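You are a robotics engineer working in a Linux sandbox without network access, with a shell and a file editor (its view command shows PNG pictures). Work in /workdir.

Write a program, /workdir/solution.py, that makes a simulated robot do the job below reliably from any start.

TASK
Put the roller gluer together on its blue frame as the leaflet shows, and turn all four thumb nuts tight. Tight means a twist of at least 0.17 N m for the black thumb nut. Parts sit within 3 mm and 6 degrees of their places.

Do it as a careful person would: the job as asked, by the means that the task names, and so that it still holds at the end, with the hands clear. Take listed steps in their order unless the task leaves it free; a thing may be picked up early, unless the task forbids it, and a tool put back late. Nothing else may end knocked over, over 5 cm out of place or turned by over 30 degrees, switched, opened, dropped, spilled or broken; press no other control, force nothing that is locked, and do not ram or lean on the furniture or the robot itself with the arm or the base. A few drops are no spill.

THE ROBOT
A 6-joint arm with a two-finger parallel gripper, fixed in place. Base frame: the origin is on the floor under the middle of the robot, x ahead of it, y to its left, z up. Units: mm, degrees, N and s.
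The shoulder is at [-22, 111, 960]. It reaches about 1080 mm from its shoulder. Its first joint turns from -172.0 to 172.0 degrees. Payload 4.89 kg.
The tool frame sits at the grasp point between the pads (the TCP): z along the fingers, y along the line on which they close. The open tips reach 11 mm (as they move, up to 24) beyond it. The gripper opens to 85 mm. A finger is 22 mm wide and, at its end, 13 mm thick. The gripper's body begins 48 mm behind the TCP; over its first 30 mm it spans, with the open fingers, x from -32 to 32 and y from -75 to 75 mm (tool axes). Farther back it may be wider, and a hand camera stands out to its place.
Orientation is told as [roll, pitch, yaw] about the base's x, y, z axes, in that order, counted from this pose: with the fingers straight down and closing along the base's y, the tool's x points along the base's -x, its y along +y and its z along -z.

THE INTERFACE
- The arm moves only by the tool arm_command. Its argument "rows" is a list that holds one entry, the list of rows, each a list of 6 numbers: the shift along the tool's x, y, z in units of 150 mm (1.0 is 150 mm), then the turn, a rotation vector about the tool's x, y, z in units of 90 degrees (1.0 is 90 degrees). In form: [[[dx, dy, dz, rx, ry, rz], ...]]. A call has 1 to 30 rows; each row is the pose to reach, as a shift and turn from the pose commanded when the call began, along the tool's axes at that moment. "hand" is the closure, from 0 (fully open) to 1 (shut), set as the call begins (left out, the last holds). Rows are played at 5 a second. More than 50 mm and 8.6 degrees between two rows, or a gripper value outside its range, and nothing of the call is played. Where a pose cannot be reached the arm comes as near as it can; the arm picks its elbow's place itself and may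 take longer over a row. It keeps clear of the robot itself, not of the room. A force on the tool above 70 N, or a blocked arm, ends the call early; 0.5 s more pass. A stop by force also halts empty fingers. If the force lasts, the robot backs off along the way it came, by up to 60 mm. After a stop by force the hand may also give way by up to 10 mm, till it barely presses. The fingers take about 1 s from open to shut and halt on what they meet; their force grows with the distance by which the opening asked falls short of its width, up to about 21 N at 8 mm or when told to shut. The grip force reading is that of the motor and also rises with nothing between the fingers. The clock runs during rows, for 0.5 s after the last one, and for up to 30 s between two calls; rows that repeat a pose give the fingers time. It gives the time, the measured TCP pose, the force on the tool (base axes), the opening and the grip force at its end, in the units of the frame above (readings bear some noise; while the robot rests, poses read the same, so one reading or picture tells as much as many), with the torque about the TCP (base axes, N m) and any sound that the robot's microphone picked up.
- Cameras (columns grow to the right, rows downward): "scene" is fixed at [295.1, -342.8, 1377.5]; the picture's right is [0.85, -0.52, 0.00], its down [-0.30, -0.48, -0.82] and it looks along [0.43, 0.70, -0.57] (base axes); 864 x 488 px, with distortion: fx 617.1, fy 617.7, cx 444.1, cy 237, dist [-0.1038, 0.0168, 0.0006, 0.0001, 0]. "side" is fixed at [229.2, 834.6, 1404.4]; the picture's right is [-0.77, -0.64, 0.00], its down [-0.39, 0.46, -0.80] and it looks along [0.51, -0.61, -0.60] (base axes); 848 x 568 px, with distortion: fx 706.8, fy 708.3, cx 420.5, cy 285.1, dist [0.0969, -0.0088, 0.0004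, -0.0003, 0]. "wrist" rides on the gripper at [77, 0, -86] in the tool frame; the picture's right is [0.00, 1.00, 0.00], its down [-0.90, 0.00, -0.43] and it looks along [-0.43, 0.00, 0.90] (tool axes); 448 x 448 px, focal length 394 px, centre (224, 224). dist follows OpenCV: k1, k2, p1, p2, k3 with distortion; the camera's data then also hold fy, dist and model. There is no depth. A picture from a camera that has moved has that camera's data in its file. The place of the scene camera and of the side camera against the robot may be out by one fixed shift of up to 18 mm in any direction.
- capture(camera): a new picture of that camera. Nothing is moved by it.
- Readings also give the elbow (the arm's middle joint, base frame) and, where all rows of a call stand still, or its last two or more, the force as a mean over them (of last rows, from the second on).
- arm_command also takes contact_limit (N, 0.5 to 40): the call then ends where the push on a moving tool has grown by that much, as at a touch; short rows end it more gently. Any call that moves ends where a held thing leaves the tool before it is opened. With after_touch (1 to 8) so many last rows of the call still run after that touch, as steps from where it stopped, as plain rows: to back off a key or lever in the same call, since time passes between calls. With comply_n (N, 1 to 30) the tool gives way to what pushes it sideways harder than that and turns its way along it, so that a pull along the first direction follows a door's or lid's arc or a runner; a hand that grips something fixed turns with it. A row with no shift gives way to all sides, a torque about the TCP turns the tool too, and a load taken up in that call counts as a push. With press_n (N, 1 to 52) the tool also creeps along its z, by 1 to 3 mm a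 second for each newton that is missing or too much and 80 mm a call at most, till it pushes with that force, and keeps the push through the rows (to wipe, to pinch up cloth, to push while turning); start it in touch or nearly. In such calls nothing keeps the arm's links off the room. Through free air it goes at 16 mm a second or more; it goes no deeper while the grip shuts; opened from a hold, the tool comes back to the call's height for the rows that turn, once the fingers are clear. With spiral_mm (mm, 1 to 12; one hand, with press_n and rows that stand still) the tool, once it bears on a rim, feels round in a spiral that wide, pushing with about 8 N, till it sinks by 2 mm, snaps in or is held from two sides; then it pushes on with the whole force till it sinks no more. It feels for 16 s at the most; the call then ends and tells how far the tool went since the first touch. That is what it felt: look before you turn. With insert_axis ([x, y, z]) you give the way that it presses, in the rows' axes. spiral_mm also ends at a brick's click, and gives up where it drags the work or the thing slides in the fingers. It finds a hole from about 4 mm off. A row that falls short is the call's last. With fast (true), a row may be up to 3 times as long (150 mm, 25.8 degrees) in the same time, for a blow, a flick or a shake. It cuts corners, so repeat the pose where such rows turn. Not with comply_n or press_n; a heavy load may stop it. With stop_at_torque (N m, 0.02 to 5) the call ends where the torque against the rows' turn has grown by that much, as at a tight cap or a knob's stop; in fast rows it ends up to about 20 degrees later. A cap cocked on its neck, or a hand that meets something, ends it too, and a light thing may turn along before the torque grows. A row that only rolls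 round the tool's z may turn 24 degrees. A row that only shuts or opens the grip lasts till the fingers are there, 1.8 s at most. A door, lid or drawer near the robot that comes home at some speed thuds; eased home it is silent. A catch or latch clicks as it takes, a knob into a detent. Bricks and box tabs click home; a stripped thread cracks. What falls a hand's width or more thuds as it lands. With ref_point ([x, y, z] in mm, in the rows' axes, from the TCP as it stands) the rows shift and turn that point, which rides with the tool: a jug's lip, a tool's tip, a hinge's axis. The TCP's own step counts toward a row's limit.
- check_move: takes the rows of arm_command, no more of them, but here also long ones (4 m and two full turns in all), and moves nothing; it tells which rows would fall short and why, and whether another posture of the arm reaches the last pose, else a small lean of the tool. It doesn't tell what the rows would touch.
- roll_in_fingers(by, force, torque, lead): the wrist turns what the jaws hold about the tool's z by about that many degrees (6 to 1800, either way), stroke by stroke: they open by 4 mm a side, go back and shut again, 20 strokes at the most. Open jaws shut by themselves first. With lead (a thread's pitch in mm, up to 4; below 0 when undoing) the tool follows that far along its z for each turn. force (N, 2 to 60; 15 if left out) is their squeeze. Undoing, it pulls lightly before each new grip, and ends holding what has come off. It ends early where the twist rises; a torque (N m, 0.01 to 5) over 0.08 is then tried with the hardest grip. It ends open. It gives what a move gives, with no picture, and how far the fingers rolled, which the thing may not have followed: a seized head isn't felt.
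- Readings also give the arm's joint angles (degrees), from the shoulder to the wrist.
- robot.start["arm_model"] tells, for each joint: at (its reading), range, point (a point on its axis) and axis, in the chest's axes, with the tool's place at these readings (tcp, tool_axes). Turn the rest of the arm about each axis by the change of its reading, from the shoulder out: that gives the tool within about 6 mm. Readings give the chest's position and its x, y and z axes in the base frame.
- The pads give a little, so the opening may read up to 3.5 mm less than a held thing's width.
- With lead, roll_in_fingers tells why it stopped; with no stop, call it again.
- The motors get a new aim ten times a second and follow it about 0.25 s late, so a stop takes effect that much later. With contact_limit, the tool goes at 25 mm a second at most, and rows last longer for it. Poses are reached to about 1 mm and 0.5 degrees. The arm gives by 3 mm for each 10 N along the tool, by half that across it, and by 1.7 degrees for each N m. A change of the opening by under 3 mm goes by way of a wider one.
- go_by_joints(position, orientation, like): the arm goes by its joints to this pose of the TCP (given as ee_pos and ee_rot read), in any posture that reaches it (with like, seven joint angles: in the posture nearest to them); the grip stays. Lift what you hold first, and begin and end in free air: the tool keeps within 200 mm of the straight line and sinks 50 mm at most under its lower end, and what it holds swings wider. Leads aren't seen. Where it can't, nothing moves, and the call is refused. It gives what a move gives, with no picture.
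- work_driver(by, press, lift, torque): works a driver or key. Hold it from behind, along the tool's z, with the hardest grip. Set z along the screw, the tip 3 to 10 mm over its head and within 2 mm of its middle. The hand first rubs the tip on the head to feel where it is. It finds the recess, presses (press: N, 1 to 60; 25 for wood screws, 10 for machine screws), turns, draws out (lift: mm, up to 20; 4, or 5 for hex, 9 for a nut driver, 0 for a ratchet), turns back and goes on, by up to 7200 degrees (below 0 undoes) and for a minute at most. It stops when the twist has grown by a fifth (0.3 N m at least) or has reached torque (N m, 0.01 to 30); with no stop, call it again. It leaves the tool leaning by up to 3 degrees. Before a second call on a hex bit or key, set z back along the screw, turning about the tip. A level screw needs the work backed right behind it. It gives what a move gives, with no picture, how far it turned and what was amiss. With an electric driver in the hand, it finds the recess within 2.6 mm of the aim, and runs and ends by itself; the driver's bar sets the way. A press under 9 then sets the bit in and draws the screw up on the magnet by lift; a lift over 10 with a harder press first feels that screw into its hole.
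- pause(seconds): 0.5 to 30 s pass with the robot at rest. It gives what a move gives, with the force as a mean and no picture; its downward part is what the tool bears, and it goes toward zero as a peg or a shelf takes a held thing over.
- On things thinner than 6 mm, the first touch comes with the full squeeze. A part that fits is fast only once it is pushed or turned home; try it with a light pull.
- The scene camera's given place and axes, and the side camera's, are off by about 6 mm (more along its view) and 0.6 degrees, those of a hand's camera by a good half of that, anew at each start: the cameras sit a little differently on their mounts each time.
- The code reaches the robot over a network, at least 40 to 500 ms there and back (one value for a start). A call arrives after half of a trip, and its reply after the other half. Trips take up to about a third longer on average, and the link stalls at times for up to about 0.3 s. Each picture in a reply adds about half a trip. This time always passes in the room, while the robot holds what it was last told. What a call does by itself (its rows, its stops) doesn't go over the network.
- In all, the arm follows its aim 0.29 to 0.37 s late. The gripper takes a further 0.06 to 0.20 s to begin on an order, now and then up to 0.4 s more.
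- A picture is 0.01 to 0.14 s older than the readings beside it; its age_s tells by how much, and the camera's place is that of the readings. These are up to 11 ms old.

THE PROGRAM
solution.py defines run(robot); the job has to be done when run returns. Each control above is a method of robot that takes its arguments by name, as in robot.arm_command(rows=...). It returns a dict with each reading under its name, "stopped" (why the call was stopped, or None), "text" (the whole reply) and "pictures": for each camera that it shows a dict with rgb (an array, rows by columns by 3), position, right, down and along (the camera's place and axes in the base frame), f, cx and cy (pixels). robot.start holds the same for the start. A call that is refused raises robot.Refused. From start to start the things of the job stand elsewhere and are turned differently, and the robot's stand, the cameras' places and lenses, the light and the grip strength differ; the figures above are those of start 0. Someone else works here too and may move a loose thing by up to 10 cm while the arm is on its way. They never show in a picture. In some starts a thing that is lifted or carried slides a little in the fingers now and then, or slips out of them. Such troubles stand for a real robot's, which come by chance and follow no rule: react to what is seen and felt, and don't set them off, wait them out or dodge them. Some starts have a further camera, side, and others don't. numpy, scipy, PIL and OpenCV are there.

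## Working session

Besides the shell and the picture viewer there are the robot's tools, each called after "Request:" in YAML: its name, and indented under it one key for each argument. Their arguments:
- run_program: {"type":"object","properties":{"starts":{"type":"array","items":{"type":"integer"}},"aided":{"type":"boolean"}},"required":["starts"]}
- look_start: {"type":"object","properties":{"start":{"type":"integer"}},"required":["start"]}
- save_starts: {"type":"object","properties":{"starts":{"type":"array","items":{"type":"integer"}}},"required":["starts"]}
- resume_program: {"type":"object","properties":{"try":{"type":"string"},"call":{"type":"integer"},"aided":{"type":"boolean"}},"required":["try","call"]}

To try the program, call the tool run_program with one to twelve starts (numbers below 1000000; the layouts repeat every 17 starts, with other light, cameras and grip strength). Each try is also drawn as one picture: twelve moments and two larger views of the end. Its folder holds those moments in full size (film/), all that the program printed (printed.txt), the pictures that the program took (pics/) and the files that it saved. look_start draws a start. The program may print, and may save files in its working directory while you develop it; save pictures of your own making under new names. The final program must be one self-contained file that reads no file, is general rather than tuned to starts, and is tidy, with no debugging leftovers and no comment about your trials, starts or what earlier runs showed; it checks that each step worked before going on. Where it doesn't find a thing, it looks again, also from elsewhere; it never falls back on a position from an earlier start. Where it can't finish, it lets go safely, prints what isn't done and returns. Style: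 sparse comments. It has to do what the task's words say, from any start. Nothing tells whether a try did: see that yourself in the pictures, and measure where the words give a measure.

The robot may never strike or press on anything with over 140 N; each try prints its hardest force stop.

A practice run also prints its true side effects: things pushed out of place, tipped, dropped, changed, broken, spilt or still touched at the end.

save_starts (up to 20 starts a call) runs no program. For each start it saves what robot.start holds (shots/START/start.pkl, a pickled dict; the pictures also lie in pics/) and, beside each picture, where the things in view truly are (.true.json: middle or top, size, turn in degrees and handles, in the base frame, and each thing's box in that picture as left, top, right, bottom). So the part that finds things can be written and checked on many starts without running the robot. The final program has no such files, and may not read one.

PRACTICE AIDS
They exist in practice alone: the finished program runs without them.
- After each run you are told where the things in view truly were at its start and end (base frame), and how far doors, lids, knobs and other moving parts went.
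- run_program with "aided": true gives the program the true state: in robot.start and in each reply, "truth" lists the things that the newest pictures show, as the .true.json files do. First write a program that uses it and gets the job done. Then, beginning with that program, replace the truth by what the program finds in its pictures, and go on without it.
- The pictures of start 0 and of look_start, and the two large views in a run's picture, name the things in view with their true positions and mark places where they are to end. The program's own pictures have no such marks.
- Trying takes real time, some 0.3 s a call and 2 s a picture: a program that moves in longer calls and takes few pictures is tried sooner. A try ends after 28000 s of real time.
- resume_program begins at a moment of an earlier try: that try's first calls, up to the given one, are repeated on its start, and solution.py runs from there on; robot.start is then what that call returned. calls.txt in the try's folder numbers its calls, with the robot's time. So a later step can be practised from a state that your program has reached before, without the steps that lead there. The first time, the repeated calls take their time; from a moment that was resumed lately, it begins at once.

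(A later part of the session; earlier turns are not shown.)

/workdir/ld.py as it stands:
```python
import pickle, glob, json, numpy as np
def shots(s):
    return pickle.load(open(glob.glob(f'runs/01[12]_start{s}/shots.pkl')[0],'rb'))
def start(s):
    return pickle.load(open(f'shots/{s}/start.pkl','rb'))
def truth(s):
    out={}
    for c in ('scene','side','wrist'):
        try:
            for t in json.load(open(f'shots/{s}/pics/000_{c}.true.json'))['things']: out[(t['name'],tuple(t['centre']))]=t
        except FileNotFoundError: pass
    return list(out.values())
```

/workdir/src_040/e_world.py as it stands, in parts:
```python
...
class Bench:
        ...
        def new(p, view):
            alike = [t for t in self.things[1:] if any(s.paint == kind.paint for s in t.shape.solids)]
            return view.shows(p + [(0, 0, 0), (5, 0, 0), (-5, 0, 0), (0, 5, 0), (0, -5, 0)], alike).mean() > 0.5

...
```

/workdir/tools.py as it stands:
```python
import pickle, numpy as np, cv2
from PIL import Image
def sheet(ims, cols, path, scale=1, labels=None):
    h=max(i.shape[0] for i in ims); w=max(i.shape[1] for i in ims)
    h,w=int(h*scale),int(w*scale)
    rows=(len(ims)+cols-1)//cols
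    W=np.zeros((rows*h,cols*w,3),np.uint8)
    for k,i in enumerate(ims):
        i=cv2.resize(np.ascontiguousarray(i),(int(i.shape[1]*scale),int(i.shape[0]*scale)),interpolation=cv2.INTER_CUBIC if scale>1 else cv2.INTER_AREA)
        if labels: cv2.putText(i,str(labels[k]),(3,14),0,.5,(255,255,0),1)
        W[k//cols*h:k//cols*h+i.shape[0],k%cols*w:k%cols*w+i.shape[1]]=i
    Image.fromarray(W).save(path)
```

Request:
run_program:
  starts: [7004,7005,7006,7007,7008,7009,7010,7011,7012,7013,7014,7016]

```text
start 7004: the program ran to its end; ended at 1333 s after 291 calls; force stops 0; side effects: none; picture: runs/041_start7004/film.png
truly, at the start (base frame, mm): brass lower bearing middle [927.0, 331.0, 750.0], turned 179.0 degrees; brass lower bearing middle [548.0, 474.0, 750.0], turned 107.0 degrees; white middle bearing middle [610.0, 461.0, 760.0], turned 171.0 degrees; white middle bearing middle [816.0, 442.0, 760.0], turned 128.0 degrees; red top bearing middle [611.0, 379.0, 750.0], turned -11.0 degrees; red top bearing middle [671.0, 534.0, 750.0], turned 111.0 degrees; orange glue pan middle [691.0, 431.0, 752.0], turned -78.0 degrees; brass glue roller middle [825.0, 267.0, 776.0], turned -93.0 degrees; green press roller middle [678.0, 121.0, 756.0], turned 62.0 degrees; silver bridge plate middle [830.0, 38.0, 753.0], turned 1.0 degrees; yellow rubber buffer middle [552.0, 187.0, 745.0], turned -122.0 degrees; yellow rubber buffer middle [757.0, 131.0, 745.0], turned 97.0 degrees; cream feed plate middle [836.0, 135.0, 745.0], turned -92.0 degrees; purple guide bar middle [546.0, 381.0, 747.0], turned 156.0 degrees; black thumb nut middle [704.0, 102.0, 748.0], turned 46.0 degrees; black thumb nut middle [708.0, 374.0, 748.0], turned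 97.0 degrees
truly, at the end (base frame, mm): brass lower bearing middle [675.0, 203.0, 774.0], turned 90.0 degrees; brass lower bearing middle [675.0, 307.0, 774.0], turned 90.0 degrees; white middle bearing middle [674.0, 308.0, 805.0], turned 90.0 degrees; white middle bearing middle [674.0, 203.0, 805.0], turned 90.0 degrees; red top bearing middle [675.0, 308.0, 836.0], turned -90.0 degrees; red top bearing middle [675.0, 204.0, 836.0], turned 90.0 degrees; orange glue pan middle [675.0, 256.0, 764.0], turned -90.0 degrees; brass glue roller middle [675.0, 242.0, 785.0], turned -90.0 degrees; green press roller middle [674.0, 255.0, 825.0], turned 90.0 degrees; silver bridge plate middle [676.0, 256.0, 859.0], turned 90.0 degrees; yellow rubber buffer middle [695.0, 203.0, 859.0], turned -43.0 degrees; yellow rubber buffer middle [655.0, 307.0, 859.0], turned 130.0 degrees; cream feed plate middle [587.0, 247.0, 804.0], turned -91.0 degrees; purple guide bar middle [578.0, 230.0, 816.0], turned 90.0 degrees; black thumb nut middle [552.0, 229.0, 831.0], turned -90.0 degrees; black thumb nut middle [655.0, 307.0, 872.0], turned -85.0 degrees
The gluer is together, and its four thumb nuts are tight.

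start 7005: the program ran to its end; ended at 1345 s after 338 calls; force stops 0; side effects: none; picture: runs/041_start7005/film.png
truly, at the start (base frame, mm): brass lower bearing middle [562.0, 390.0, 750.0], turned 176.0 degrees; brass lower bearing middle [499.0, 216.0, 750.0], turned -163.0 degrees; white middle bearing middle [468.0, 33.0, 760.0], turned -24.0 degrees; white middle bearing middle [634.0, 419.0, 760.0], turned 172.0 degrees; red top bearing middle [537.0, 309.0, 750.0], turned 66.0 degrees; red top bearing middle [478.0, 404.0, 750.0], turned -114.0 degrees; orange glue pan middle [767.0, 371.0, 752.0], turned 78.0 degrees; brass glue roller middle [738.0, 172.0, 776.0], turned -90.0 degrees; green press roller middle [603.0, 46.0, 756.0], turned -170.0 degrees; silver bridge plate middle [713.0, -55.0, 753.0], turned 2.0 degrees; yellow rubber buffer middle [800.0, 249.0, 745.0], turned 141.0 degrees; yellow rubber buffer middle [579.0, 254.0, 745.0], turned 57.0 degrees; cream feed plate middle [754.0, 52.0, 745.0], turned 82.0 degrees; purple guide bar middle [652.0, 335.0, 747.0], turned -132.0 degrees; black thumb nut middle [445.0, 272.0, 748.0], turned 149.0 degrees; black thumb nut middle [475.0, -62.0, 748.0], turned -58.0 degrees
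truly, at the end (base frame, mm): brass lower bearing middle [575.0, 104.0, 774.0], turned -90.0 degrees; brass lower bearing middle [575.0, 208.0, 774.0], turned -90.0 degrees; white middle bearing middle [575.0, 208.0, 805.0], turned 90.0 degrees; white middle bearing middle [575.0, 103.0, 805.0], turned -90.0 degrees; red top bearing middle [575.0, 208.0, 836.0], turned 90.0 degrees; red top bearing middle [575.0, 103.0, 836.0], turned -90.0 degrees; orange glue pan middle [575.0, 155.0, 764.0], turned 90.0 degrees; brass glue roller middle [575.0, 143.0, 785.0], turned -90.0 degrees; green press roller middle [575.0, 155.0, 825.0], turned -90.0 degrees; silver bridge plate middle [575.0, 155.0, 859.0], turned 90.0 degrees; yellow rubber buffer middle [555.0, 207.0, 859.0], turned 173.0 degrees; yellow rubber buffer middle [594.0, 104.0, 859.0], turned 42.0 degrees; cream feed plate middle [488.0, 146.0, 804.0], turned -90.0 degrees; purple guide bar middle [480.0, 129.0, 816.0], turned -90.0 degrees; black thumb nut middle [594.0, 103.0, 872.0], turned 36.0 degrees; black thumb nut middle [452.0, 129.0, 831.0], turned -30.0 degrees
The gluer is together, and its four thumb nuts are tight.

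start 7006: the program ran to its end; ended at 1292 s after 315 calls; force stops 0; side effects: none; picture: runs/041_start7006/film.png
truly, at the start (base frame, mm): brass lower bearing middle [497.0, 417.0, 750.0], turned -174.0 degrees; brass lower bearing middle [440.0, 68.0, 750.0], turned -139.0 degrees; white middle bearing middle [485.0, 125.0, 760.0], turned 90.0 degrees; white middle bearing middle [825.0, 343.0, 760.0], turned -36.0 degrees; red top bearing middle [553.0, 476.0, 750.0], turned -107.0 degrees; red top bearing middle [787.0, 462.0, 750.0], turned 123.0 degrees; orange glue pan middle [593.0, 403.0, 752.0], turned -117.0 degrees; brass glue roller middle [581.0, 112.0, 773.0], turned -77.0 degrees; green press roller middle [740.0, 95.0, 756.0], turned -175.0 degrees; silver bridge plate middle [751.0, -5.0, 753.0], turned 145.0 degrees; yellow rubber buffer middle [620.0, 0.0, 745.0], turned -126.0 degrees; yellow rubber buffer middle [437.0, -19.0, 745.0], turned -9.0 degrees; cream feed plate middle [550.0, 48.0, 745.0], turned -174.0 degrees; purple guide bar middle [722.0, 396.0, 747.0], turned -80.0 degrees; black thumb nut middle [446.0, -60.0, 748.0], turned -149.0 degrees; black thumb nut middle [474.0, 259.0, 748.0], turned 8.0 degrees
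truly, at the end (base frame, mm): brass lower bearing middle [575.0, 153.0, 774.0], turned -90.0 degrees; brass lower bearing middle [575.0, 257.0, 774.0], turned -91.0 degrees; white middle bearing middle [575.0, 257.0, 805.0], turned 90.0 degrees; white middle bearing middle [575.0, 153.0, 805.0], turned -90.0 degrees; red top bearing middle [575.0, 258.0, 836.0], turned -90.0 degrees; red top bearing middle [575.0, 153.0, 836.0], turned 90.0 degrees; orange glue pan middle [575.0, 205.0, 764.0], turned -90.0 degrees; brass glue roller middle [575.0, 192.0, 785.0], turned -90.0 degrees; green press roller middle [575.0, 204.0, 825.0], turned -90.0 degrees; silver bridge plate middle [576.0, 206.0, 859.0], turned -90.0 degrees; yellow rubber buffer middle [595.0, 154.0, 859.0], turned -137.0 degrees; yellow rubber buffer middle [555.0, 257.0, 859.0], turned 83.0 degrees; cream feed plate middle [488.0, 196.0, 804.0], turned -89.0 degrees; purple guide bar middle [479.0, 179.0, 816.0], turned -90.0 degrees; black thumb nut middle [507.0, 179.0, 831.0], turned -151.0 degrees; black thumb nut middle [594.0, 153.0, 872.0], turned -83.0 degrees
The gluer is together, and its four thumb nuts are tight.

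start 7007: the program ran to its end; ended at 1252 s after 297 calls; force stops 0; side effects: none; picture: runs/041_start7007/film.png
truly, at the start (base frame, mm): brass lower bearing middle [710.0, 287.0, 750.0], turned -132.0 degrees; brass lower bearing middle [769.0, 334.0, 750.0], turned -99.0 degrees; white middle bearing middle [639.0, 76.0, 760.0], turned 140.0 degrees; white middle bearing middle [848.0, 356.0, 760.0], turned -155.0 degrees; red top bearing middle [641.0, 264.0, 750.0], turned -103.0 degrees; red top bearing middle [697.0, 222.0, 750.0], turned 18.0 degrees; orange glue pan middle [966.0, 316.0, 752.0], turned -87.0 degrees; brass glue roller middle [949.0, 64.0, 773.0], turned -42.0 degrees; green press roller middle [685.0, -8.0, 756.0], turned 177.0 degrees; silver bridge plate middle [918.0, -61.0, 753.0], turned -6.0 degrees; yellow rubber buffer middle [758.0, 44.0, 745.0], turned 170.0 degrees; yellow rubber buffer middle [817.0, -35.0, 745.0], turned 120.0 degrees; cream feed plate middle [923.0, 50.0, 745.0], turned -125.0 degrees; purple guide bar middle [687.0, 403.0, 747.0], turned 64.0 degrees; black thumb nut middle [656.0, -73.0, 748.0], turned 6.0 degrees; black thumb nut middle [635.0, 219.0, 748.0], turned 41.0 degrees
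truly, at the end (base frame, mm): brass lower bearing middle [775.0, 207.0, 774.0], turned -90.0 degrees; brass lower bearing middle [775.0, 103.0, 774.0], turned -90.0 degrees; white middle bearing middle [775.0, 208.0, 805.0], turned 90.0 degrees; white middle bearing middle [775.0, 104.0, 805.0], turned -90.0 degrees; red top bearing middle [775.0, 103.0, 836.0], turned -90.0 degrees; red top bearing middle [775.0, 208.0, 836.0], turned 90.0 degrees; orange glue pan middle [775.0, 155.0, 764.0], turned 90.0 degrees; brass glue roller middle [776.0, 142.0, 785.0], turned -90.0 degrees; green press roller middle [775.0, 156.0, 825.0], turned -90.0 degrees; silver bridge plate middle [775.0, 155.0, 859.0], turned 90.0 degrees; yellow rubber buffer middle [795.0, 104.0, 859.0], turned 160.0 degrees; yellow rubber buffer middle [756.0, 208.0, 859.0], turned 157.0 degrees; cream feed plate middle [689.0, 145.0, 804.0], turned -90.0 degrees; purple guide bar middle [680.0, 129.0, 816.0], turned 90.0 degrees; black thumb nut middle [652.0, 129.0, 831.0], turned -128.0 degrees; black thumb nut middle [794.0, 103.0, 872.0], turned -100.0 degrees
The gluer is together, and its four thumb nuts are tight.

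start 7008: the program ran to its end; ended at 1315 s after 290 calls; force stops 0; side effects: none; picture: runs/041_start7008/film.png
truly, at the start (base frame, mm): brass lower bearing middle [720.0, 519.0, 750.0], turned -81.0 degrees; brass lower bearing middle [707.0, 421.0, 750.0], turned 95.0 degrees; white middle bearing middle [620.0, 538.0, 760.0], turned 11.0 degrees; white middle bearing middle [756.0, 573.0, 760.0], turned 24.0 degrees; red top bearing middle [590.0, 463.0, 750.0], turned -65.0 degrees; red top bearing middle [707.0, 573.0, 750.0], turned -162.0 degrees; orange glue pan middle [840.0, 497.0, 752.0], turned -82.0 degrees; brass glue roller middle [957.0, 424.0, 764.0], turned -83.0 degrees; green press roller middle [832.0, 417.0, 756.0], turned 0.0 degrees; silver bridge plate middle [918.0, 86.0, 753.0], turned 175.0 degrees; yellow rubber buffer middle [965.0, 283.0, 745.0], turned -176.0 degrees; yellow rubber buffer middle [606.0, 237.0, 745.0], turned 110.0 degrees; cream feed plate middle [880.0, 194.0, 745.0], turned -113.0 degrees; purple guide bar middle [708.0, 113.0, 747.0], turned 145.0 degrees; black thumb nut middle [618.0, 391.0, 748.0], turned 63.0 degrees; black thumb nut middle [622.0, 194.0, 748.0], turned -23.0 degrees
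truly, at the end (base frame, mm): brass lower bearing middle [725.0, 357.0, 774.0], turned -90.0 degrees; brass lower bearing middle [725.0, 253.0, 774.0], turned 90.0 degrees; white middle bearing middle [725.0, 357.0, 805.0], turned 90.0 degrees; white middle bearing middle [725.0, 253.0, 805.0], turned 90.0 degrees; red top bearing middle [725.0, 358.0, 836.0], turned -90.0 degrees; red top bearing middle [725.0, 253.0, 836.0], turned -90.0 degrees; orange glue pan middle [726.0, 305.0, 764.0], turned -90.0 degrees; brass glue roller middle [725.0, 292.0, 785.0], turned -90.0 degrees; green press roller middle [725.0, 305.0, 825.0], turned 90.0 degrees; silver bridge plate middle [725.0, 305.0, 859.0], turned -90.0 degrees; yellow rubber buffer middle [705.0, 357.0, 859.0], turned 172.0 degrees; yellow rubber buffer middle [745.0, 254.0, 859.0], turned -155.0 degrees; cream feed plate middle [638.0, 296.0, 804.0], turned -91.0 degrees; purple guide bar middle [629.0, 279.0, 816.0], turned -90.0 degrees; black thumb nut middle [744.0, 253.0, 872.0], turned -141.0 degrees; black thumb nut middle [705.0, 357.0, 872.0], turned 167.0 degrees
The gluer is together, and its four thumb nuts are tight.

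start 7009: the program ran to its end; ended at 1226 s after 285 calls; force stops 0; side effects: none; picture: runs/041_start7009/film.png
truly, at the start (base frame, mm): brass lower bearing middle [696.0, 376.0, 750.0], turned 154.0 degrees; brass lower bearing middle [659.0, 295.0, 750.0], turned 145.0 degrees; white middle bearing middle [875.0, 326.0, 760.0], turned 114.0 degrees; white middle bearing middle [599.0, 478.0, 760.0], turned -164.0 degrees; red top bearing middle [591.0, 331.0, 750.0], turned -92.0 degrees; red top bearing middle [772.0, 369.0, 750.0], turned -42.0 degrees; orange glue pan middle [932.0, 431.0, 752.0], turned -43.0 degrees; brass glue roller middle [950.0, 163.0, 764.0], turned 85.0 degrees; green press roller middle [643.0, 96.0, 756.0], turned 36.0 degrees; silver bridge plate middle [873.0, -18.0, 753.0], turned 4.0 degrees; yellow rubber buffer middle [571.0, -6.0, 745.0], turned -178.0 degrees; yellow rubber buffer middle [610.0, 21.0, 745.0], turned -17.0 degrees; cream feed plate middle [837.0, 85.0, 745.0], turned 177.0 degrees; purple guide bar middle [849.0, 409.0, 747.0], turned 10.0 degrees; black thumb nut middle [604.0, 273.0, 748.0], turned -55.0 degrees; black thumb nut middle [738.0, 36.0, 748.0], turned -41.0 degrees
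truly, at the end (base frame, mm): brass lower bearing middle [725.0, 257.0, 774.0], turned 90.0 degrees; brass lower bearing middle [725.0, 153.0, 774.0], turned -90.0 degrees; white middle bearing middle [726.0, 257.0, 805.0], turned 90.0 degrees; white middle bearing middle [725.0, 153.0, 805.0], turned -90.0 degrees; red top bearing middle [725.0, 258.0, 836.0], turned -90.0 degrees; red top bearing middle [725.0, 153.0, 836.0], turned -90.0 degrees; orange glue pan middle [725.0, 204.0, 764.0], turned -90.0 degrees; brass glue roller middle [725.0, 192.0, 785.0], turned -90.0 degrees; green press roller middle [725.0, 205.0, 825.0], turned 90.0 degrees; silver bridge plate middle [725.0, 206.0, 859.0], turned 90.0 degrees; yellow rubber buffer middle [705.0, 257.0, 859.0], turned -163.0 degrees; yellow rubber buffer middle [745.0, 153.0, 859.0], turned -28.0 degrees; cream feed plate middle [638.0, 196.0, 804.0], turned -90.0 degrees; purple guide bar middle [629.0, 179.0, 816.0], turned 90.0 degrees; black thumb nut middle [744.0, 153.0, 872.0], turned -164.0 degrees; black thumb nut middle [705.0, 257.0, 872.0], turned 129.0 degrees
The gluer is together, and its four thumb nuts are tight.

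start 7010: the program ran to its end; ended at 1267 s after 295 calls; force stops 0; side effects: none; picture: runs/041_start7010/film.png
truly, at the start (base frame, mm): brass lower bearing middle [884.0, 392.0, 750.0], turned -78.0 degrees; brass lower bearing middle [530.0, 286.0, 750.0], turned -36.0 degrees; white middle bearing middle [524.0, 353.0, 760.0], turned -30.0 degrees; white middle bearing middle [686.0, 20.0, 760.0], turned 17.0 degrees; red top bearing middle [617.0, 483.0, 750.0], turned 21.0 degrees; red top bearing middle [597.0, 361.0, 750.0], turned 178.0 degrees; orange glue pan middle [666.0, 342.0, 752.0], turned 24.0 degrees; brass glue roller middle [843.0, 147.0, 766.0], turned 22.0 degrees; green press roller middle [589.0, 69.0, 756.0], turned 86.0 degrees; silver bridge plate middle [787.0, -15.0, 753.0], turned -4.0 degrees; yellow rubber buffer middle [646.0, 48.0, 745.0], turned -4.0 degrees; yellow rubber buffer middle [915.0, 36.0, 745.0], turned -100.0 degrees; cream feed plate middle [815.0, 85.0, 745.0], turned -92.0 degrees; purple guide bar middle [911.0, 167.0, 747.0], turned 18.0 degrees; black thumb nut middle [726.0, 77.0, 748.0], turned -33.0 degrees; black thumb nut middle [634.0, -29.0, 748.0], turned -6.0 degrees
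truly, at the end (base frame, mm): brass lower bearing middle [675.0, 153.0, 774.0], turned -90.0 degrees; brass lower bearing middle [675.0, 257.0, 774.0], turned -89.0 degrees; white middle bearing middle [675.0, 257.0, 805.0], turned -90.0 degrees; white middle bearing middle [675.0, 153.0, 805.0], turned 90.0 degrees; red top bearing middle [675.0, 153.0, 836.0], turned 90.0 degrees; red top bearing middle [675.0, 258.0, 836.0], turned -90.0 degrees; orange glue pan middle [675.0, 204.0, 764.0], turned 90.0 degrees; brass glue roller middle [675.0, 191.0, 785.0], turned -90.0 degrees; green press roller middle [675.0, 204.0, 825.0], turned -90.0 degrees; silver bridge plate middle [675.0, 205.0, 859.0], turned 90.0 degrees; yellow rubber buffer middle [694.0, 153.0, 859.0], turned 12.0 degrees; yellow rubber buffer middle [655.0, 257.0, 859.0], turned -86.0 degrees; cream feed plate middle [587.0, 197.0, 804.0], turned -90.0 degrees; purple guide bar middle [579.0, 178.0, 816.0], turned 90.0 degrees; black thumb nut middle [655.0, 257.0, 872.0], turned -154.0 degrees; black thumb nut middle [552.0, 179.0, 831.0], turned -37.0 degrees
The gluer is together, and its four thumb nuts are tight.

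start 7011: the program ran to its end; ended at 1446 s after 324 calls; force stops 0; side effects: none; picture: runs/041_start7011/film.png
truly, at the start (base frame, mm): brass lower bearing middle [775.0, 429.0, 750.0], turned 155.0 degrees; brass lower bearing middle [726.0, 532.0, 750.0], turned -138.0 degrees; white middle bearing middle [962.0, 412.0, 760.0], turned 62.0 degrees; white middle bearing middle [699.0, 441.0, 760.0], turned 20.0 degrees; red top bearing middle [666.0, 500.0, 750.0], turned -160.0 degrees; red top bearing middle [600.0, 135.0, 750.0], turned -109.0 degrees; orange glue pan middle [932.0, 538.0, 752.0], turned 13.0 degrees; brass glue roller middle [888.0, 321.0, 776.0], turned -90.0 degrees; green press roller middle [774.0, 211.0, 756.0], turned 48.0 degrees; silver bridge plate middle [824.0, 89.0, 753.0], turned -6.0 degrees; yellow rubber buffer middle [641.0, 387.0, 745.0], turned 33.0 degrees; yellow rubber buffer middle [962.0, 121.0, 745.0], turned -156.0 degrees; cream feed plate middle [846.0, 180.0, 745.0], turned -95.0 degrees; purple guide bar middle [826.0, 529.0, 747.0], turned -65.0 degrees; black thumb nut middle [593.0, 365.0, 748.0], turned 21.0 degrees; black thumb nut middle [638.0, 227.0, 748.0], turned 138.0 degrees
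truly, at the end (base frame, mm): brass lower bearing middle [725.0, 357.0, 774.0], turned 90.0 degrees; brass lower bearing middle [725.0, 253.0, 774.0], turned -90.0 degrees; white middle bearing middle [725.0, 253.0, 805.0], turned 90.0 degrees; white middle bearing middle [725.0, 357.0, 805.0], turned 90.0 degrees; red top bearing middle [725.0, 253.0, 836.0], turned -90.0 degrees; red top bearing middle [725.0, 358.0, 836.0], turned -90.0 degrees; orange glue pan middle [725.0, 305.0, 764.0], turned 90.0 degrees; brass glue roller middle [725.0, 293.0, 785.0], turned -90.0 degrees; green press roller middle [725.0, 305.0, 825.0], turned 90.0 degrees; silver bridge plate middle [726.0, 305.0, 859.0], turned 90.0 degrees; yellow rubber buffer middle [744.0, 254.0, 859.0], turned 101.0 degrees; yellow rubber buffer middle [705.0, 358.0, 859.0], turned -142.0 degrees; cream feed plate middle [639.0, 296.0, 804.0], turned -90.0 degrees; purple guide bar middle [629.0, 280.0, 816.0], turned -90.0 degrees; black thumb nut middle [602.0, 279.0, 831.0], turned 142.0 degrees; black thumb nut middle [744.0, 253.0, 872.0], turned 97.0 degrees
The gluer is together, and its four thumb nuts are tight.

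start 7012: the program ran to its end; ended at 1991 s after 477 calls; force stops 0; side effects: none; picture: runs/041_start7012/film.png
truly, at the start (base frame, mm): brass lower bearing middle [521.0, 539.0, 750.0], turned -129.0 degrees; brass lower bearing middle [679.0, 485.0, 750.0], turned 140.0 degrees; white middle bearing middle [570.0, 486.0, 760.0], turned 92.0 degrees; white middle bearing middle [530.0, 384.0, 760.0], turned -108.0 degrees; red top bearing middle [707.0, 550.0, 750.0], turned 39.0 degrees; red top bearing middle [658.0, 403.0, 750.0], turned -49.0 degrees; orange glue pan middle [781.0, 550.0, 752.0], turned 113.0 degrees; brass glue roller middle [779.0, 205.0, 773.0], turned -178.0 degrees; green press roller middle [565.0, 147.0, 756.0], turned -14.0 degrees; silver bridge plate middle [818.0, 98.0, 753.0], turned -11.0 degrees; yellow rubber buffer middle [466.0, 217.0, 745.0], turned 53.0 degrees; yellow rubber buffer middle [472.0, 167.0, 745.0], turned 30.0 degrees; cream feed plate middle [755.0, 212.0, 745.0], turned -103.0 degrees; purple guide bar middle [838.0, 453.0, 747.0], turned -9.0 degrees; black thumb nut middle [563.0, 432.0, 748.0], turned 164.0 degrees; black thumb nut middle [562.0, 87.0, 748.0], turned 13.0 degrees
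truly, at the end (base frame, mm): brass lower bearing middle [625.0, 357.0, 774.0], turned -90.0 degrees; brass lower bearing middle [625.0, 253.0, 774.0], turned 90.0 degrees; white middle bearing middle [625.0, 254.0, 805.0], turned -90.0 degrees; white middle bearing middle [625.0, 357.0, 805.0], turned -90.0 degrees; red top bearing middle [625.0, 253.0, 836.0], turned 90.0 degrees; red top bearing middle [625.0, 357.0, 836.0], turned 91.0 degrees; orange glue pan middle [626.0, 306.0, 764.0], turned 90.0 degrees; brass glue roller middle [625.0, 292.0, 785.0], turned -90.0 degrees; green press roller middle [625.0, 306.0, 825.0], turned 90.0 degrees; silver bridge plate middle [625.0, 305.0, 859.0], turned 90.0 degrees; yellow rubber buffer middle [645.0, 253.0, 859.0], turned 60.0 degrees; yellow rubber buffer middle [605.0, 357.0, 859.0], turned 46.0 degrees; cream feed plate middle [538.0, 296.0, 804.0], turned -90.0 degrees; purple guide bar middle [530.0, 279.0, 816.0], turned 90.0 degrees; black thumb nut middle [644.0, 253.0, 872.0], turned 35.0 degrees; black thumb nut middle [605.0, 357.0, 872.0], turned -168.0 degrees
The gluer is together, and its four thumb nuts are tight.

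start 7013: the program ran to its end; ended at 1239 s after 297 calls; force stops 0; side effects: none; picture: runs/041_start7013/film.png
truly, at the start (base frame, mm): brass lower bearing middle [597.0, 324.0, 750.0], turned -58.0 degrees; brass lower bearing middle [444.0, 414.0, 750.0], turned -100.0 degrees; white middle bearing middle [612.0, 395.0, 760.0], turned 97.0 degrees; white middle bearing middle [456.0, 357.0, 760.0], turned -113.0 degrees; red top bearing middle [556.0, 393.0, 750.0], turned 85.0 degrees; red top bearing middle [580.0, 435.0, 750.0], turned -100.0 degrees; orange glue pan middle [717.0, 423.0, 752.0], turned -126.0 degrees; brass glue roller middle [674.0, 106.0, 764.0], turned -170.0 degrees; green press roller middle [743.0, 223.0, 762.0], turned -43.0 degrees; silver bridge plate middle [593.0, -7.0, 753.0], turned -8.0 degrees; yellow rubber buffer middle [513.0, 143.0, 745.0], turned 109.0 degrees; yellow rubber buffer middle [655.0, 78.0, 745.0], turned 104.0 degrees; cream feed plate middle [769.0, 110.0, 745.0], turned -98.0 degrees; purple guide bar middle [762.0, 357.0, 747.0], turned -88.0 degrees; black thumb nut middle [461.0, 79.0, 748.0], turned 173.0 degrees; black thumb nut middle [534.0, 335.0, 748.0], turned -43.0 degrees
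truly, at the end (base frame, mm): brass lower bearing middle [575.0, 257.0, 774.0], turned -90.0 degrees; brass lower bearing middle [575.0, 153.0, 774.0], turned -90.0 degrees; white middle bearing middle [575.0, 153.0, 805.0], turned 90.0 degrees; white middle bearing middle [575.0, 257.0, 805.0], turned -90.0 degrees; red top bearing middle [575.0, 257.0, 836.0], turned 90.0 degrees; red top bearing middle [575.0, 153.0, 836.0], turned -90.0 degrees; orange glue pan middle [575.0, 206.0, 764.0], turned 90.0 degrees; brass glue roller middle [575.0, 192.0, 785.0], turned -90.0 degrees; green press roller middle [575.0, 204.0, 825.0], turned 90.0 degrees; silver bridge plate middle [575.0, 206.0, 859.0], turned 90.0 degrees; yellow rubber buffer middle [594.0, 154.0, 859.0], turned 113.0 degrees; yellow rubber buffer middle [555.0, 258.0, 859.0], turned -132.0 degrees; cream feed plate middle [488.0, 196.0, 804.0], turned -90.0 degrees; purple guide bar middle [479.0, 178.0, 816.0], turned -90.0 degrees; black thumb nut middle [452.0, 179.0, 831.0], turned 104.0 degrees; black thumb nut middle [507.0, 179.0, 831.0], turned 169.0 degrees
The gluer is together, and its four thumb nuts are tight.

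start 7014: the program ran to its end; ended at 1411 s after 318 calls; force stops 0; side effects: none; picture: runs/041_start7014/film.png
truly, at the start (base frame, mm): brass lower bearing middle [629.0, 395.0, 750.0], turned 125.0 degrees; brass lower bearing middle [816.0, 475.0, 750.0], turned 52.0 degrees; white middle bearing middle [927.0, 491.0, 760.0], turned -136.0 degrees; white middle bearing middle [719.0, 123.0, 760.0], turned 104.0 degrees; red top bearing middle [688.0, 390.0, 750.0], turned 61.0 degrees; red top bearing middle [973.0, 269.0, 750.0], turned 105.0 degrees; orange glue pan middle [628.0, 507.0, 752.0], turned -75.0 degrees; brass glue roller middle [869.0, 205.0, 764.0], turned 178.0 degrees; green press roller middle [846.0, 370.0, 756.0], turned 180.0 degrees; silver bridge plate middle [836.0, 44.0, 753.0], turned 0.0 degrees; yellow rubber buffer middle [651.0, 317.0, 745.0], turned 19.0 degrees; yellow rubber buffer middle [584.0, 128.0, 745.0], turned -168.0 degrees; cream feed plate middle [865.0, 134.0, 745.0], turned -92.0 degrees; purple guide bar middle [973.0, 357.0, 747.0], turned -145.0 degrees; black thumb nut middle [570.0, 50.0, 748.0], turned -102.0 degrees; black thumb nut middle [643.0, 144.0, 748.0], turned 129.0 degrees
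truly, at the end (base frame, mm): brass lower bearing middle [725.0, 307.0, 774.0], turned 90.0 degrees; brass lower bearing middle [725.0, 203.0, 774.0], turned 90.0 degrees; white middle bearing middle [725.0, 202.0, 805.0], turned -90.0 degrees; white middle bearing middle [725.0, 308.0, 805.0], turned 90.0 degrees; red top bearing middle [725.0, 308.0, 836.0], turned 90.0 degrees; red top bearing middle [725.0, 203.0, 836.0], turned 90.0 degrees; orange glue pan middle [725.0, 255.0, 764.0], turned 90.0 degrees; brass glue roller middle [725.0, 243.0, 785.0], turned -90.0 degrees; green press roller middle [725.0, 256.0, 825.0], turned -90.0 degrees; silver bridge plate middle [725.0, 256.0, 859.0], turned 90.0 degrees; yellow rubber buffer middle [706.0, 306.0, 859.0], turned 95.0 degrees; yellow rubber buffer middle [744.0, 203.0, 859.0], turned 156.0 degrees; cream feed plate middle [639.0, 246.0, 804.0], turned -90.0 degrees; purple guide bar middle [630.0, 229.0, 816.0], turned -90.0 degrees; black thumb nut middle [657.0, 229.0, 831.0], turned 167.0 degrees; black thumb nut middle [744.0, 203.0, 872.0], turned 56.0 degrees
The gluer is together, and its four thumb nuts are tight.

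start 7016: the program ran to its end; ended at 1443 s after 337 calls; force stops 0; side effects: none; picture: runs/041_start7016/film.png
truly, at the start (base frame, mm): brass lower bearing middle [831.0, 410.0, 750.0], turned 4.0 degrees; brass lower bearing middle [695.0, 455.0, 750.0], turned -16.0 degrees; white middle bearing middle [774.0, 494.0, 760.0], turned -142.0 degrees; white middle bearing middle [784.0, 628.0, 760.0], turned -146.0 degrees; red top bearing middle [692.0, 564.0, 750.0], turned -76.0 degrees; red top bearing middle [830.0, 567.0, 750.0], turned -156.0 degrees; orange glue pan middle [953.0, 579.0, 752.0], turned 17.0 degrees; brass glue roller middle [843.0, 300.0, 764.0], turned 92.0 degrees; green press roller middle [621.0, 281.0, 756.0], turned 85.0 degrees; silver bridge plate middle [922.0, 168.0, 753.0], turned -5.0 degrees; yellow rubber buffer middle [813.0, 179.0, 745.0], turned 96.0 degrees; yellow rubber buffer middle [1011.0, 276.0, 745.0], turned 78.0 degrees; cream feed plate middle [936.0, 266.0, 745.0], turned -94.0 degrees; purple guide bar middle [969.0, 482.0, 747.0], turned -88.0 degrees; black thumb nut middle [740.0, 164.0, 748.0], turned -34.0 degrees; black thumb nut middle [696.0, 267.0, 748.0], turned 49.0 degrees
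truly, at the end (base frame, mm): brass lower bearing middle [775.0, 302.0, 774.0], turned -90.0 degrees; brass lower bearing middle [775.0, 408.0, 774.0], turned -90.0 degrees; white middle bearing middle [775.0, 407.0, 805.0], turned -90.0 degrees; white middle bearing middle [775.0, 303.0, 805.0], turned 91.0 degrees; red top bearing middle [775.0, 408.0, 836.0], turned -90.0 degrees; red top bearing middle [775.0, 303.0, 836.0], turned -90.0 degrees; orange glue pan middle [775.0, 355.0, 764.0], turned 90.0 degrees; brass glue roller middle [775.0, 343.0, 785.0], turned -90.0 degrees; green press roller middle [775.0, 355.0, 825.0], turned 90.0 degrees; silver bridge plate middle [776.0, 355.0, 859.0], turned 90.0 degrees; yellow rubber buffer middle [795.0, 304.0, 859.0], turned 83.0 degrees; yellow rubber buffer middle [755.0, 407.0, 859.0], turned 96.0 degrees; cream feed plate middle [688.0, 346.0, 804.0], turned -90.0 degrees; purple guide bar middle [679.0, 329.0, 816.0], turned -90.0 degrees; black thumb nut middle [652.0, 329.0, 831.0], turned -131.0 degrees; black thumb nut middle [794.0, 303.0, 872.0], turned -159.0 degrees
The gluer is together, and its four thumb nuts are tight.
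```

```bash
cd /workdir; for r in runs/041_*; do echo "$r pauses: $(grep ' pause' $r/calls.txt | awk '{printf "%s(%ss) ", $1, $2}') rolls: $(grep -c roll_in $r/calls.txt) captures: $(grep -c capture $r/calls.txt)"; done; ls runs/041_start7012 runs/041_start7012/film; ls runs/041_start7012/pics | wc -l; ls runs/041_start7012/pics | head -8; cat runs/041_start7012/printed.txt
```

```text
runs/041_start7004 pauses:  rolls: 13 captures: 68
runs/041_start7005 pauses: 173(450.9s) 266(929.8s)  rolls: 12 captures: 77
runs/041_start7006 pauses: 79(235.7s)  rolls: 12 captures: 70
runs/041_start7007 pauses:  rolls: 12 captures: 67
runs/041_start7008 pauses:  rolls: 13 captures: 67
runs/041_start7009 pauses:  rolls: 13 captures: 65
runs/041_start7010 pauses:  rolls: 12 captures: 69
runs/041_start7011 pauses: 210(714.5s)  rolls: 12 captures: 73
runs/041_start7012 pauses: 89(241.5s) 406(1555.2s)  rolls: 12 captures: 101
runs/041_start7013 pauses:  rolls: 14 captures: 69
runs/041_start7014 pauses:  rolls: 12 captures: 69
runs/041_start7016 pauses:  rolls: 12 captures: 74
runs/041_start7012:
calls.txt
film
film.png
pics
printed.txt
solution.py

runs/041_start7012/film:
00_0s.png
01_44s.png
02_111s.png
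03_158s.png
04_232s.png
05_333s.png
06_519s.png
07_906s.png
08_1193s.png
09_1410s.png
10_1659s.png
11_1991s.png
208
000_scene.json
000_scene.png
000_side.json
000_side.png
000_wrist.json
000_wrist.png
003_wrist.json
003_wrist.png
The gluer is together, and its four thumb nuts are tight.
```

View /workdir/runs/041_start7012/film.png

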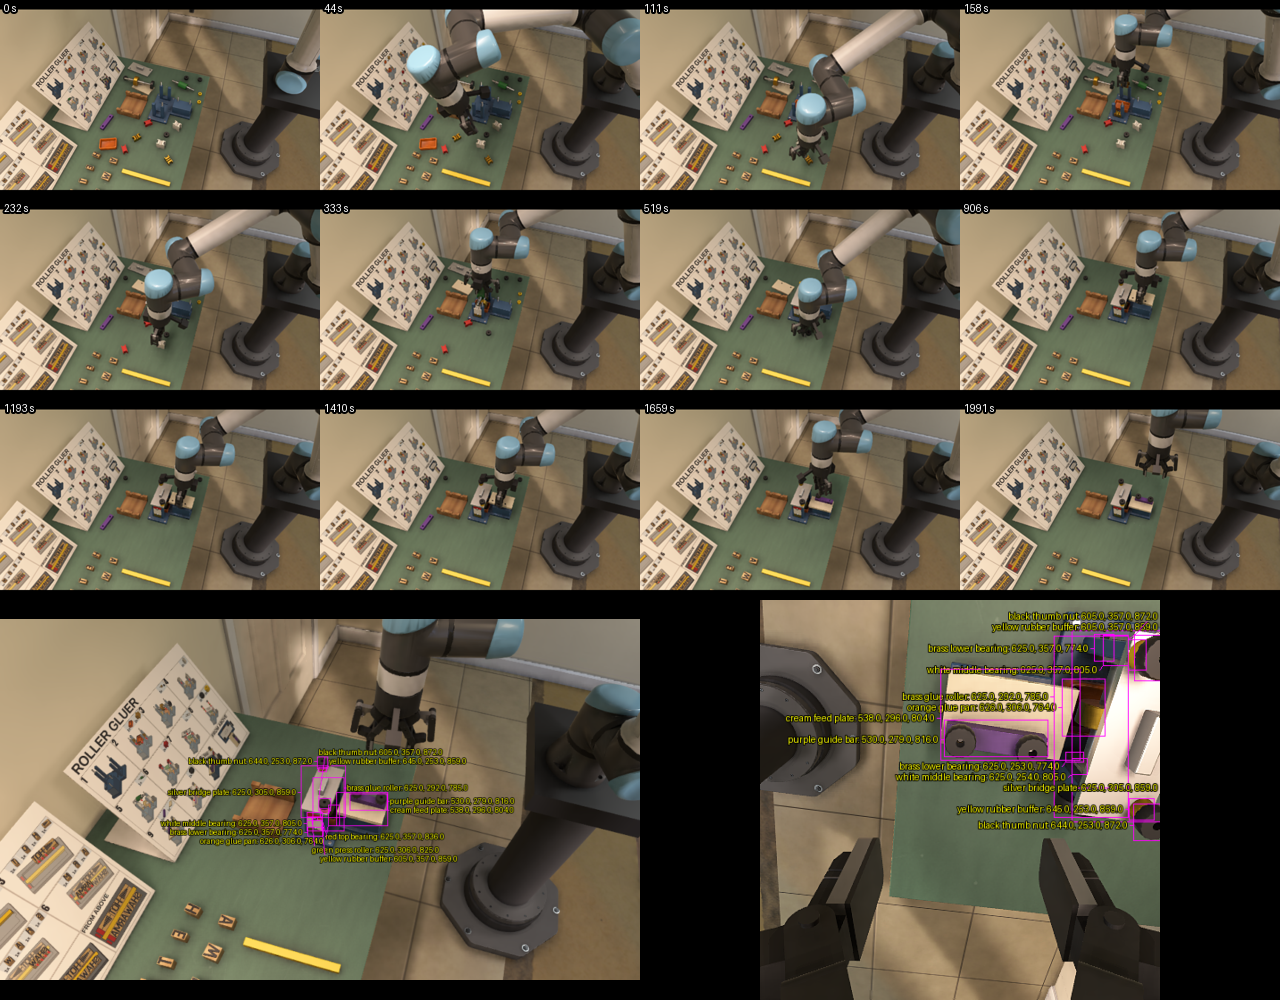

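```bash
cd /workdir && ls runs/041_start7012/pics/*.png | sed 's/.*\///; s/_wrist.png//' | tr '\n' ' '; echo; awk '$1>=235 && $1<=425 {printf "%s:%.0f%s ", $1, $2, ($4=="capture"?"C":$4=="pause"?"P":$4=="roll_in_fingers"?"R":"")}' runs/041_start7012/calls.txt; python - <<'E'
from PIL import Image, ImageDraw
import glob
fs=[f for f in sorted(glob.glob('/workdir/runs/041_start7012/pics/*_wrist.png')) if 236<=int(f.split('/')[-1][:3])<=425]
print(len(fs)); fs=fs[:36]
S=260; W=Image.new('RGB',(S*6,S*((len(fs)+5)//6)))
for i,f in enumerate(fs):
    im=Image.open(f).convert('RGB').resize((S,S)); ImageDraw.Draw(im).text((3,3),f.split('/')[-1][:3],fill=(255,255,0)); W.paste(im,(S*(i%6),S*(i//6)))
W.save('/workdir/m_a.png')
E
```

```text
000_scene.png 000_side.png 000 003 005 008 010 014 017 019 022 024 027 030 037 043 048 054 061 065 072 078 080 086 092 095 101 106 109 118 120 123 133 139 145 147 153 158 162 167 176 178 184 189 191 197 202 204 210 215 217 223 228 230 236 251 253 258 274 276 283 288 294 299 307 313 318 324 329 337 343 348 353 359 367 372 378 383 388 397 402 407 412 418 426 431 436 442 447 455 463 465 468 473 478 480 485 490 492 497 512 514 519 533 
235:897 236:899 237:906 238:908 239:908C 240:910 241:928 242:929 243:932 244:932C 245:934 246:952 247:953 248:956 249:956C 250:958 251:975 252:977 253:979 254:980C 255:984 256:991 257:992 258:995 259:996 260:998 261:1000 262:1001C 263:1005 264:1007 265:1009 266:1016 267:1016C 268:1018 269:1036 270:1037 271:1040 272:1040C 273:1042 274:1060 275:1061 276:1064 277:1064C 278:1066 279:1084 280:1085 281:1088 282:1088C 283:1092 284:1099 285:1100 286:1103 287:1105 288:1107 289:1109 290:1109C 291:1114 292:1116 293:1118 294:1125 295:1125C 296:1127 297:1145 298:1146 299:1149 300:1149C 301:1151 302:1169 303:1170 304:1173 305:1173C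 306:1175 307:1193 308:1194 309:1197 310:1197C 311:1201 312:1208 313:1209 314:1212 315:1214 316:1215 317:1218 318:1218C 319:1222 320:1225 321:1226 322:1233 323:1233C 324:1236 325:1253 326:1255 327:1257 328:1258C 329:1260 330:1278 331:1279 332:1282 333:1282C 334:1284 335:1301 336:1303 337:1305 338:1306C 339:1310 340:1316 341:1318 342:1320 343:1322 344:1324 345:1326 346:1326C 347:1331 348:1333 349:1335 350:1342 351:1342C 352:1344 353:1362 354:1363 355:1366 356:1366C 357:1368 358:1386 359:1387 360:1390 361:1390C 362:1392 363:1410 364:1411 365:1414 366:1414C 367:1418 368:1425 369:1426 370:1429 371:1431 372:1432 373:1435 374:1435C 375:1440 376:1442 377:1444 378:1451 379:1451C 380:1454 381:1471 382:1472 383:1475 384:1475C 385:1478 386:1495 387:1496 388:1499 389:1499C 390:1502 391:1519 392:1520 393:1523 394:1523C 395:1527 396:1534 397:1535 398:1538 399:1540 400:1542 401:1544 402:1544C 403:1549 404:1551 405:1554 406:1555P 407:1557 408:1558 409:1561 410:1562C 411:1568 412:1568C 413:1575 414:1576C 415:1580 416:1582 417:1584 418:1588 419:1588C 420:1592 421:1594 422:1595 423:1598 424:1598C 425:1607 30
```

View /workdir/m_a.png

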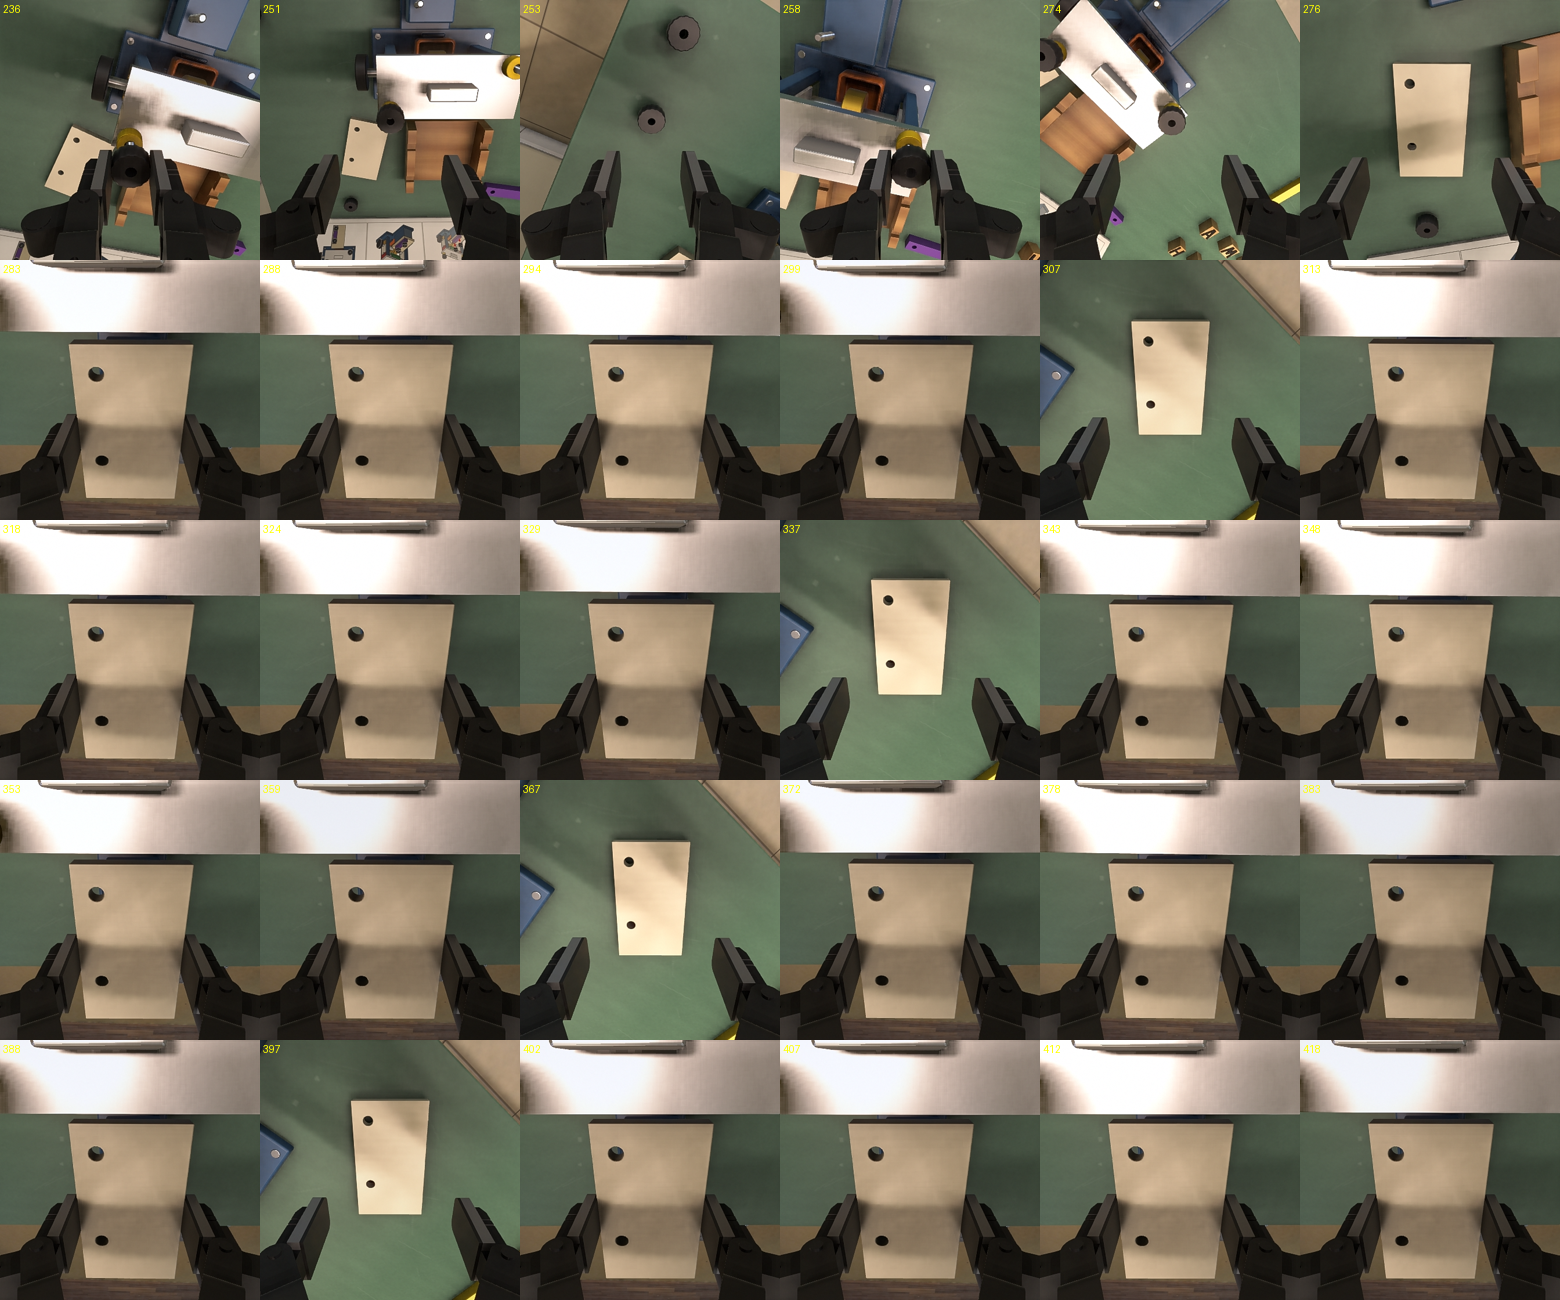

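```bash
cd /workdir && cat runs/041_start7012/pics/283_wrist.json; echo; cat runs/041_start7012/pics/000_scene.json | head -c 600; echo; cat dev.py | head -40; cat > t81.py <<'E'
import json,glob,sys,pickle
from PIL import Image
import ld
from final_041 import *
np.set_printoptions(suppress=True,precision=2,linewidth=200)
R='runs/041_start7012/pics/'
def pic(n,c='wrist'):
    d=json.load(open(f'{R}{n:03d}_{c}.json')); d['rgb']=np.array(Image.open(f'{R}{n:03d}_{c}.png').convert('RGB')); return d
if __name__=='__main__':
    print(pic(283).keys())
E
python t81.py
```

```text
{"position": [613.1, 294.0, 941.8], "right": [0.0007, -1.0, -0.0087], "down": [-0.9056, -0.0044, 0.4241], "along": [-0.4241, 0.0076, -0.9056], "f": 394.2, "cx": 224.0, "cy": 224.0, "age_s": 0.023}
{"position": [440.8, 825.5, 1566.1], "right": [-0.9544, -0.2985, 0.0], "down": [-0.2383, 0.7618, -0.6023], "along": [0.1798, -0.5749, -0.7982], "f": 567.7, "cx": 444.1, "cy": 237.0, "fy": 568.3, "dist": [-0.1038, 0.0168, 0.0006, 0.0001, 0], "model": "radial", "age_s": 0.033}
# dev helpers: `from dev import *` gives the whole program plus drawing tools
import build, ld, pickle, time, json, glob
from tools import sheet
open('/tmp/_sol.py','w').write(build.source())
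exec(compile(build.source(),'/tmp/_sol.py','exec'))
np.set_printoptions(suppress=True,precision=2,linewidth=200)
def draw(view,things,K=2,col=(255,0,255),im=None,crop=None):
    if im is None: im=cv2.resize(np.clip(view.rgb,0,255).astype('u1'),None,fx=K,fy=K,interpolation=cv2.INTER_CUBIC)
    for th in things:
        p=apply(th.T,th.shape.seen_edges(apply(inv(th.T),view.eye))[0])
        p=p[apply(inv(view.T),p)[:,2]>5]
        for u in (view.project(p)+.5)*K-.5:
            if abs(u).max()<5000: cv2.circle(im,(int(round(u[0])),int(round(u[1]))),1 if K>2 else 0,col,-1)
    if crop is not None:
        c=((view.project(crop[0])+.5)*K).astype(int); h=int(crop[1]*K); im=np.pad(im,((h,h),(h,h),(0,0))); c=np.clip(c,0,im.shape[0]-2*h); im=im[c[1]:c[1]+2*h,c[0]:c[0]+2*h]
    return im
KN={k.name:k for k in KINDS}
def load_view(path):
    d=pickle.load(open(path,'rb')); v=View.__new__(View)
    v.rgb=balanced(d['rgb'].astype('f4')); v.f=np.array([394.2,394.2]); v.centre=np.array([223.5,223.5]); v.size=np.array([448,448])
    v.tool,v.mount,v.fingers=d['tool'],d['mount'],hand_shape(round(d['width']),False)
    th=[Thing(FRAME if i==0 else KN[n].shape if n else CRADLE,T,KN.get(n)) for i,(n,T,f) in enumerate(d['things'])]
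    for t,(n,T,f) in zip(th,d['things']): t.fitted=f
    return v,th,d
dict_keys(['position', 'right', 'down', 'along', 'f', 'cx', 'cy', 'age_s', 'rgb'])
```

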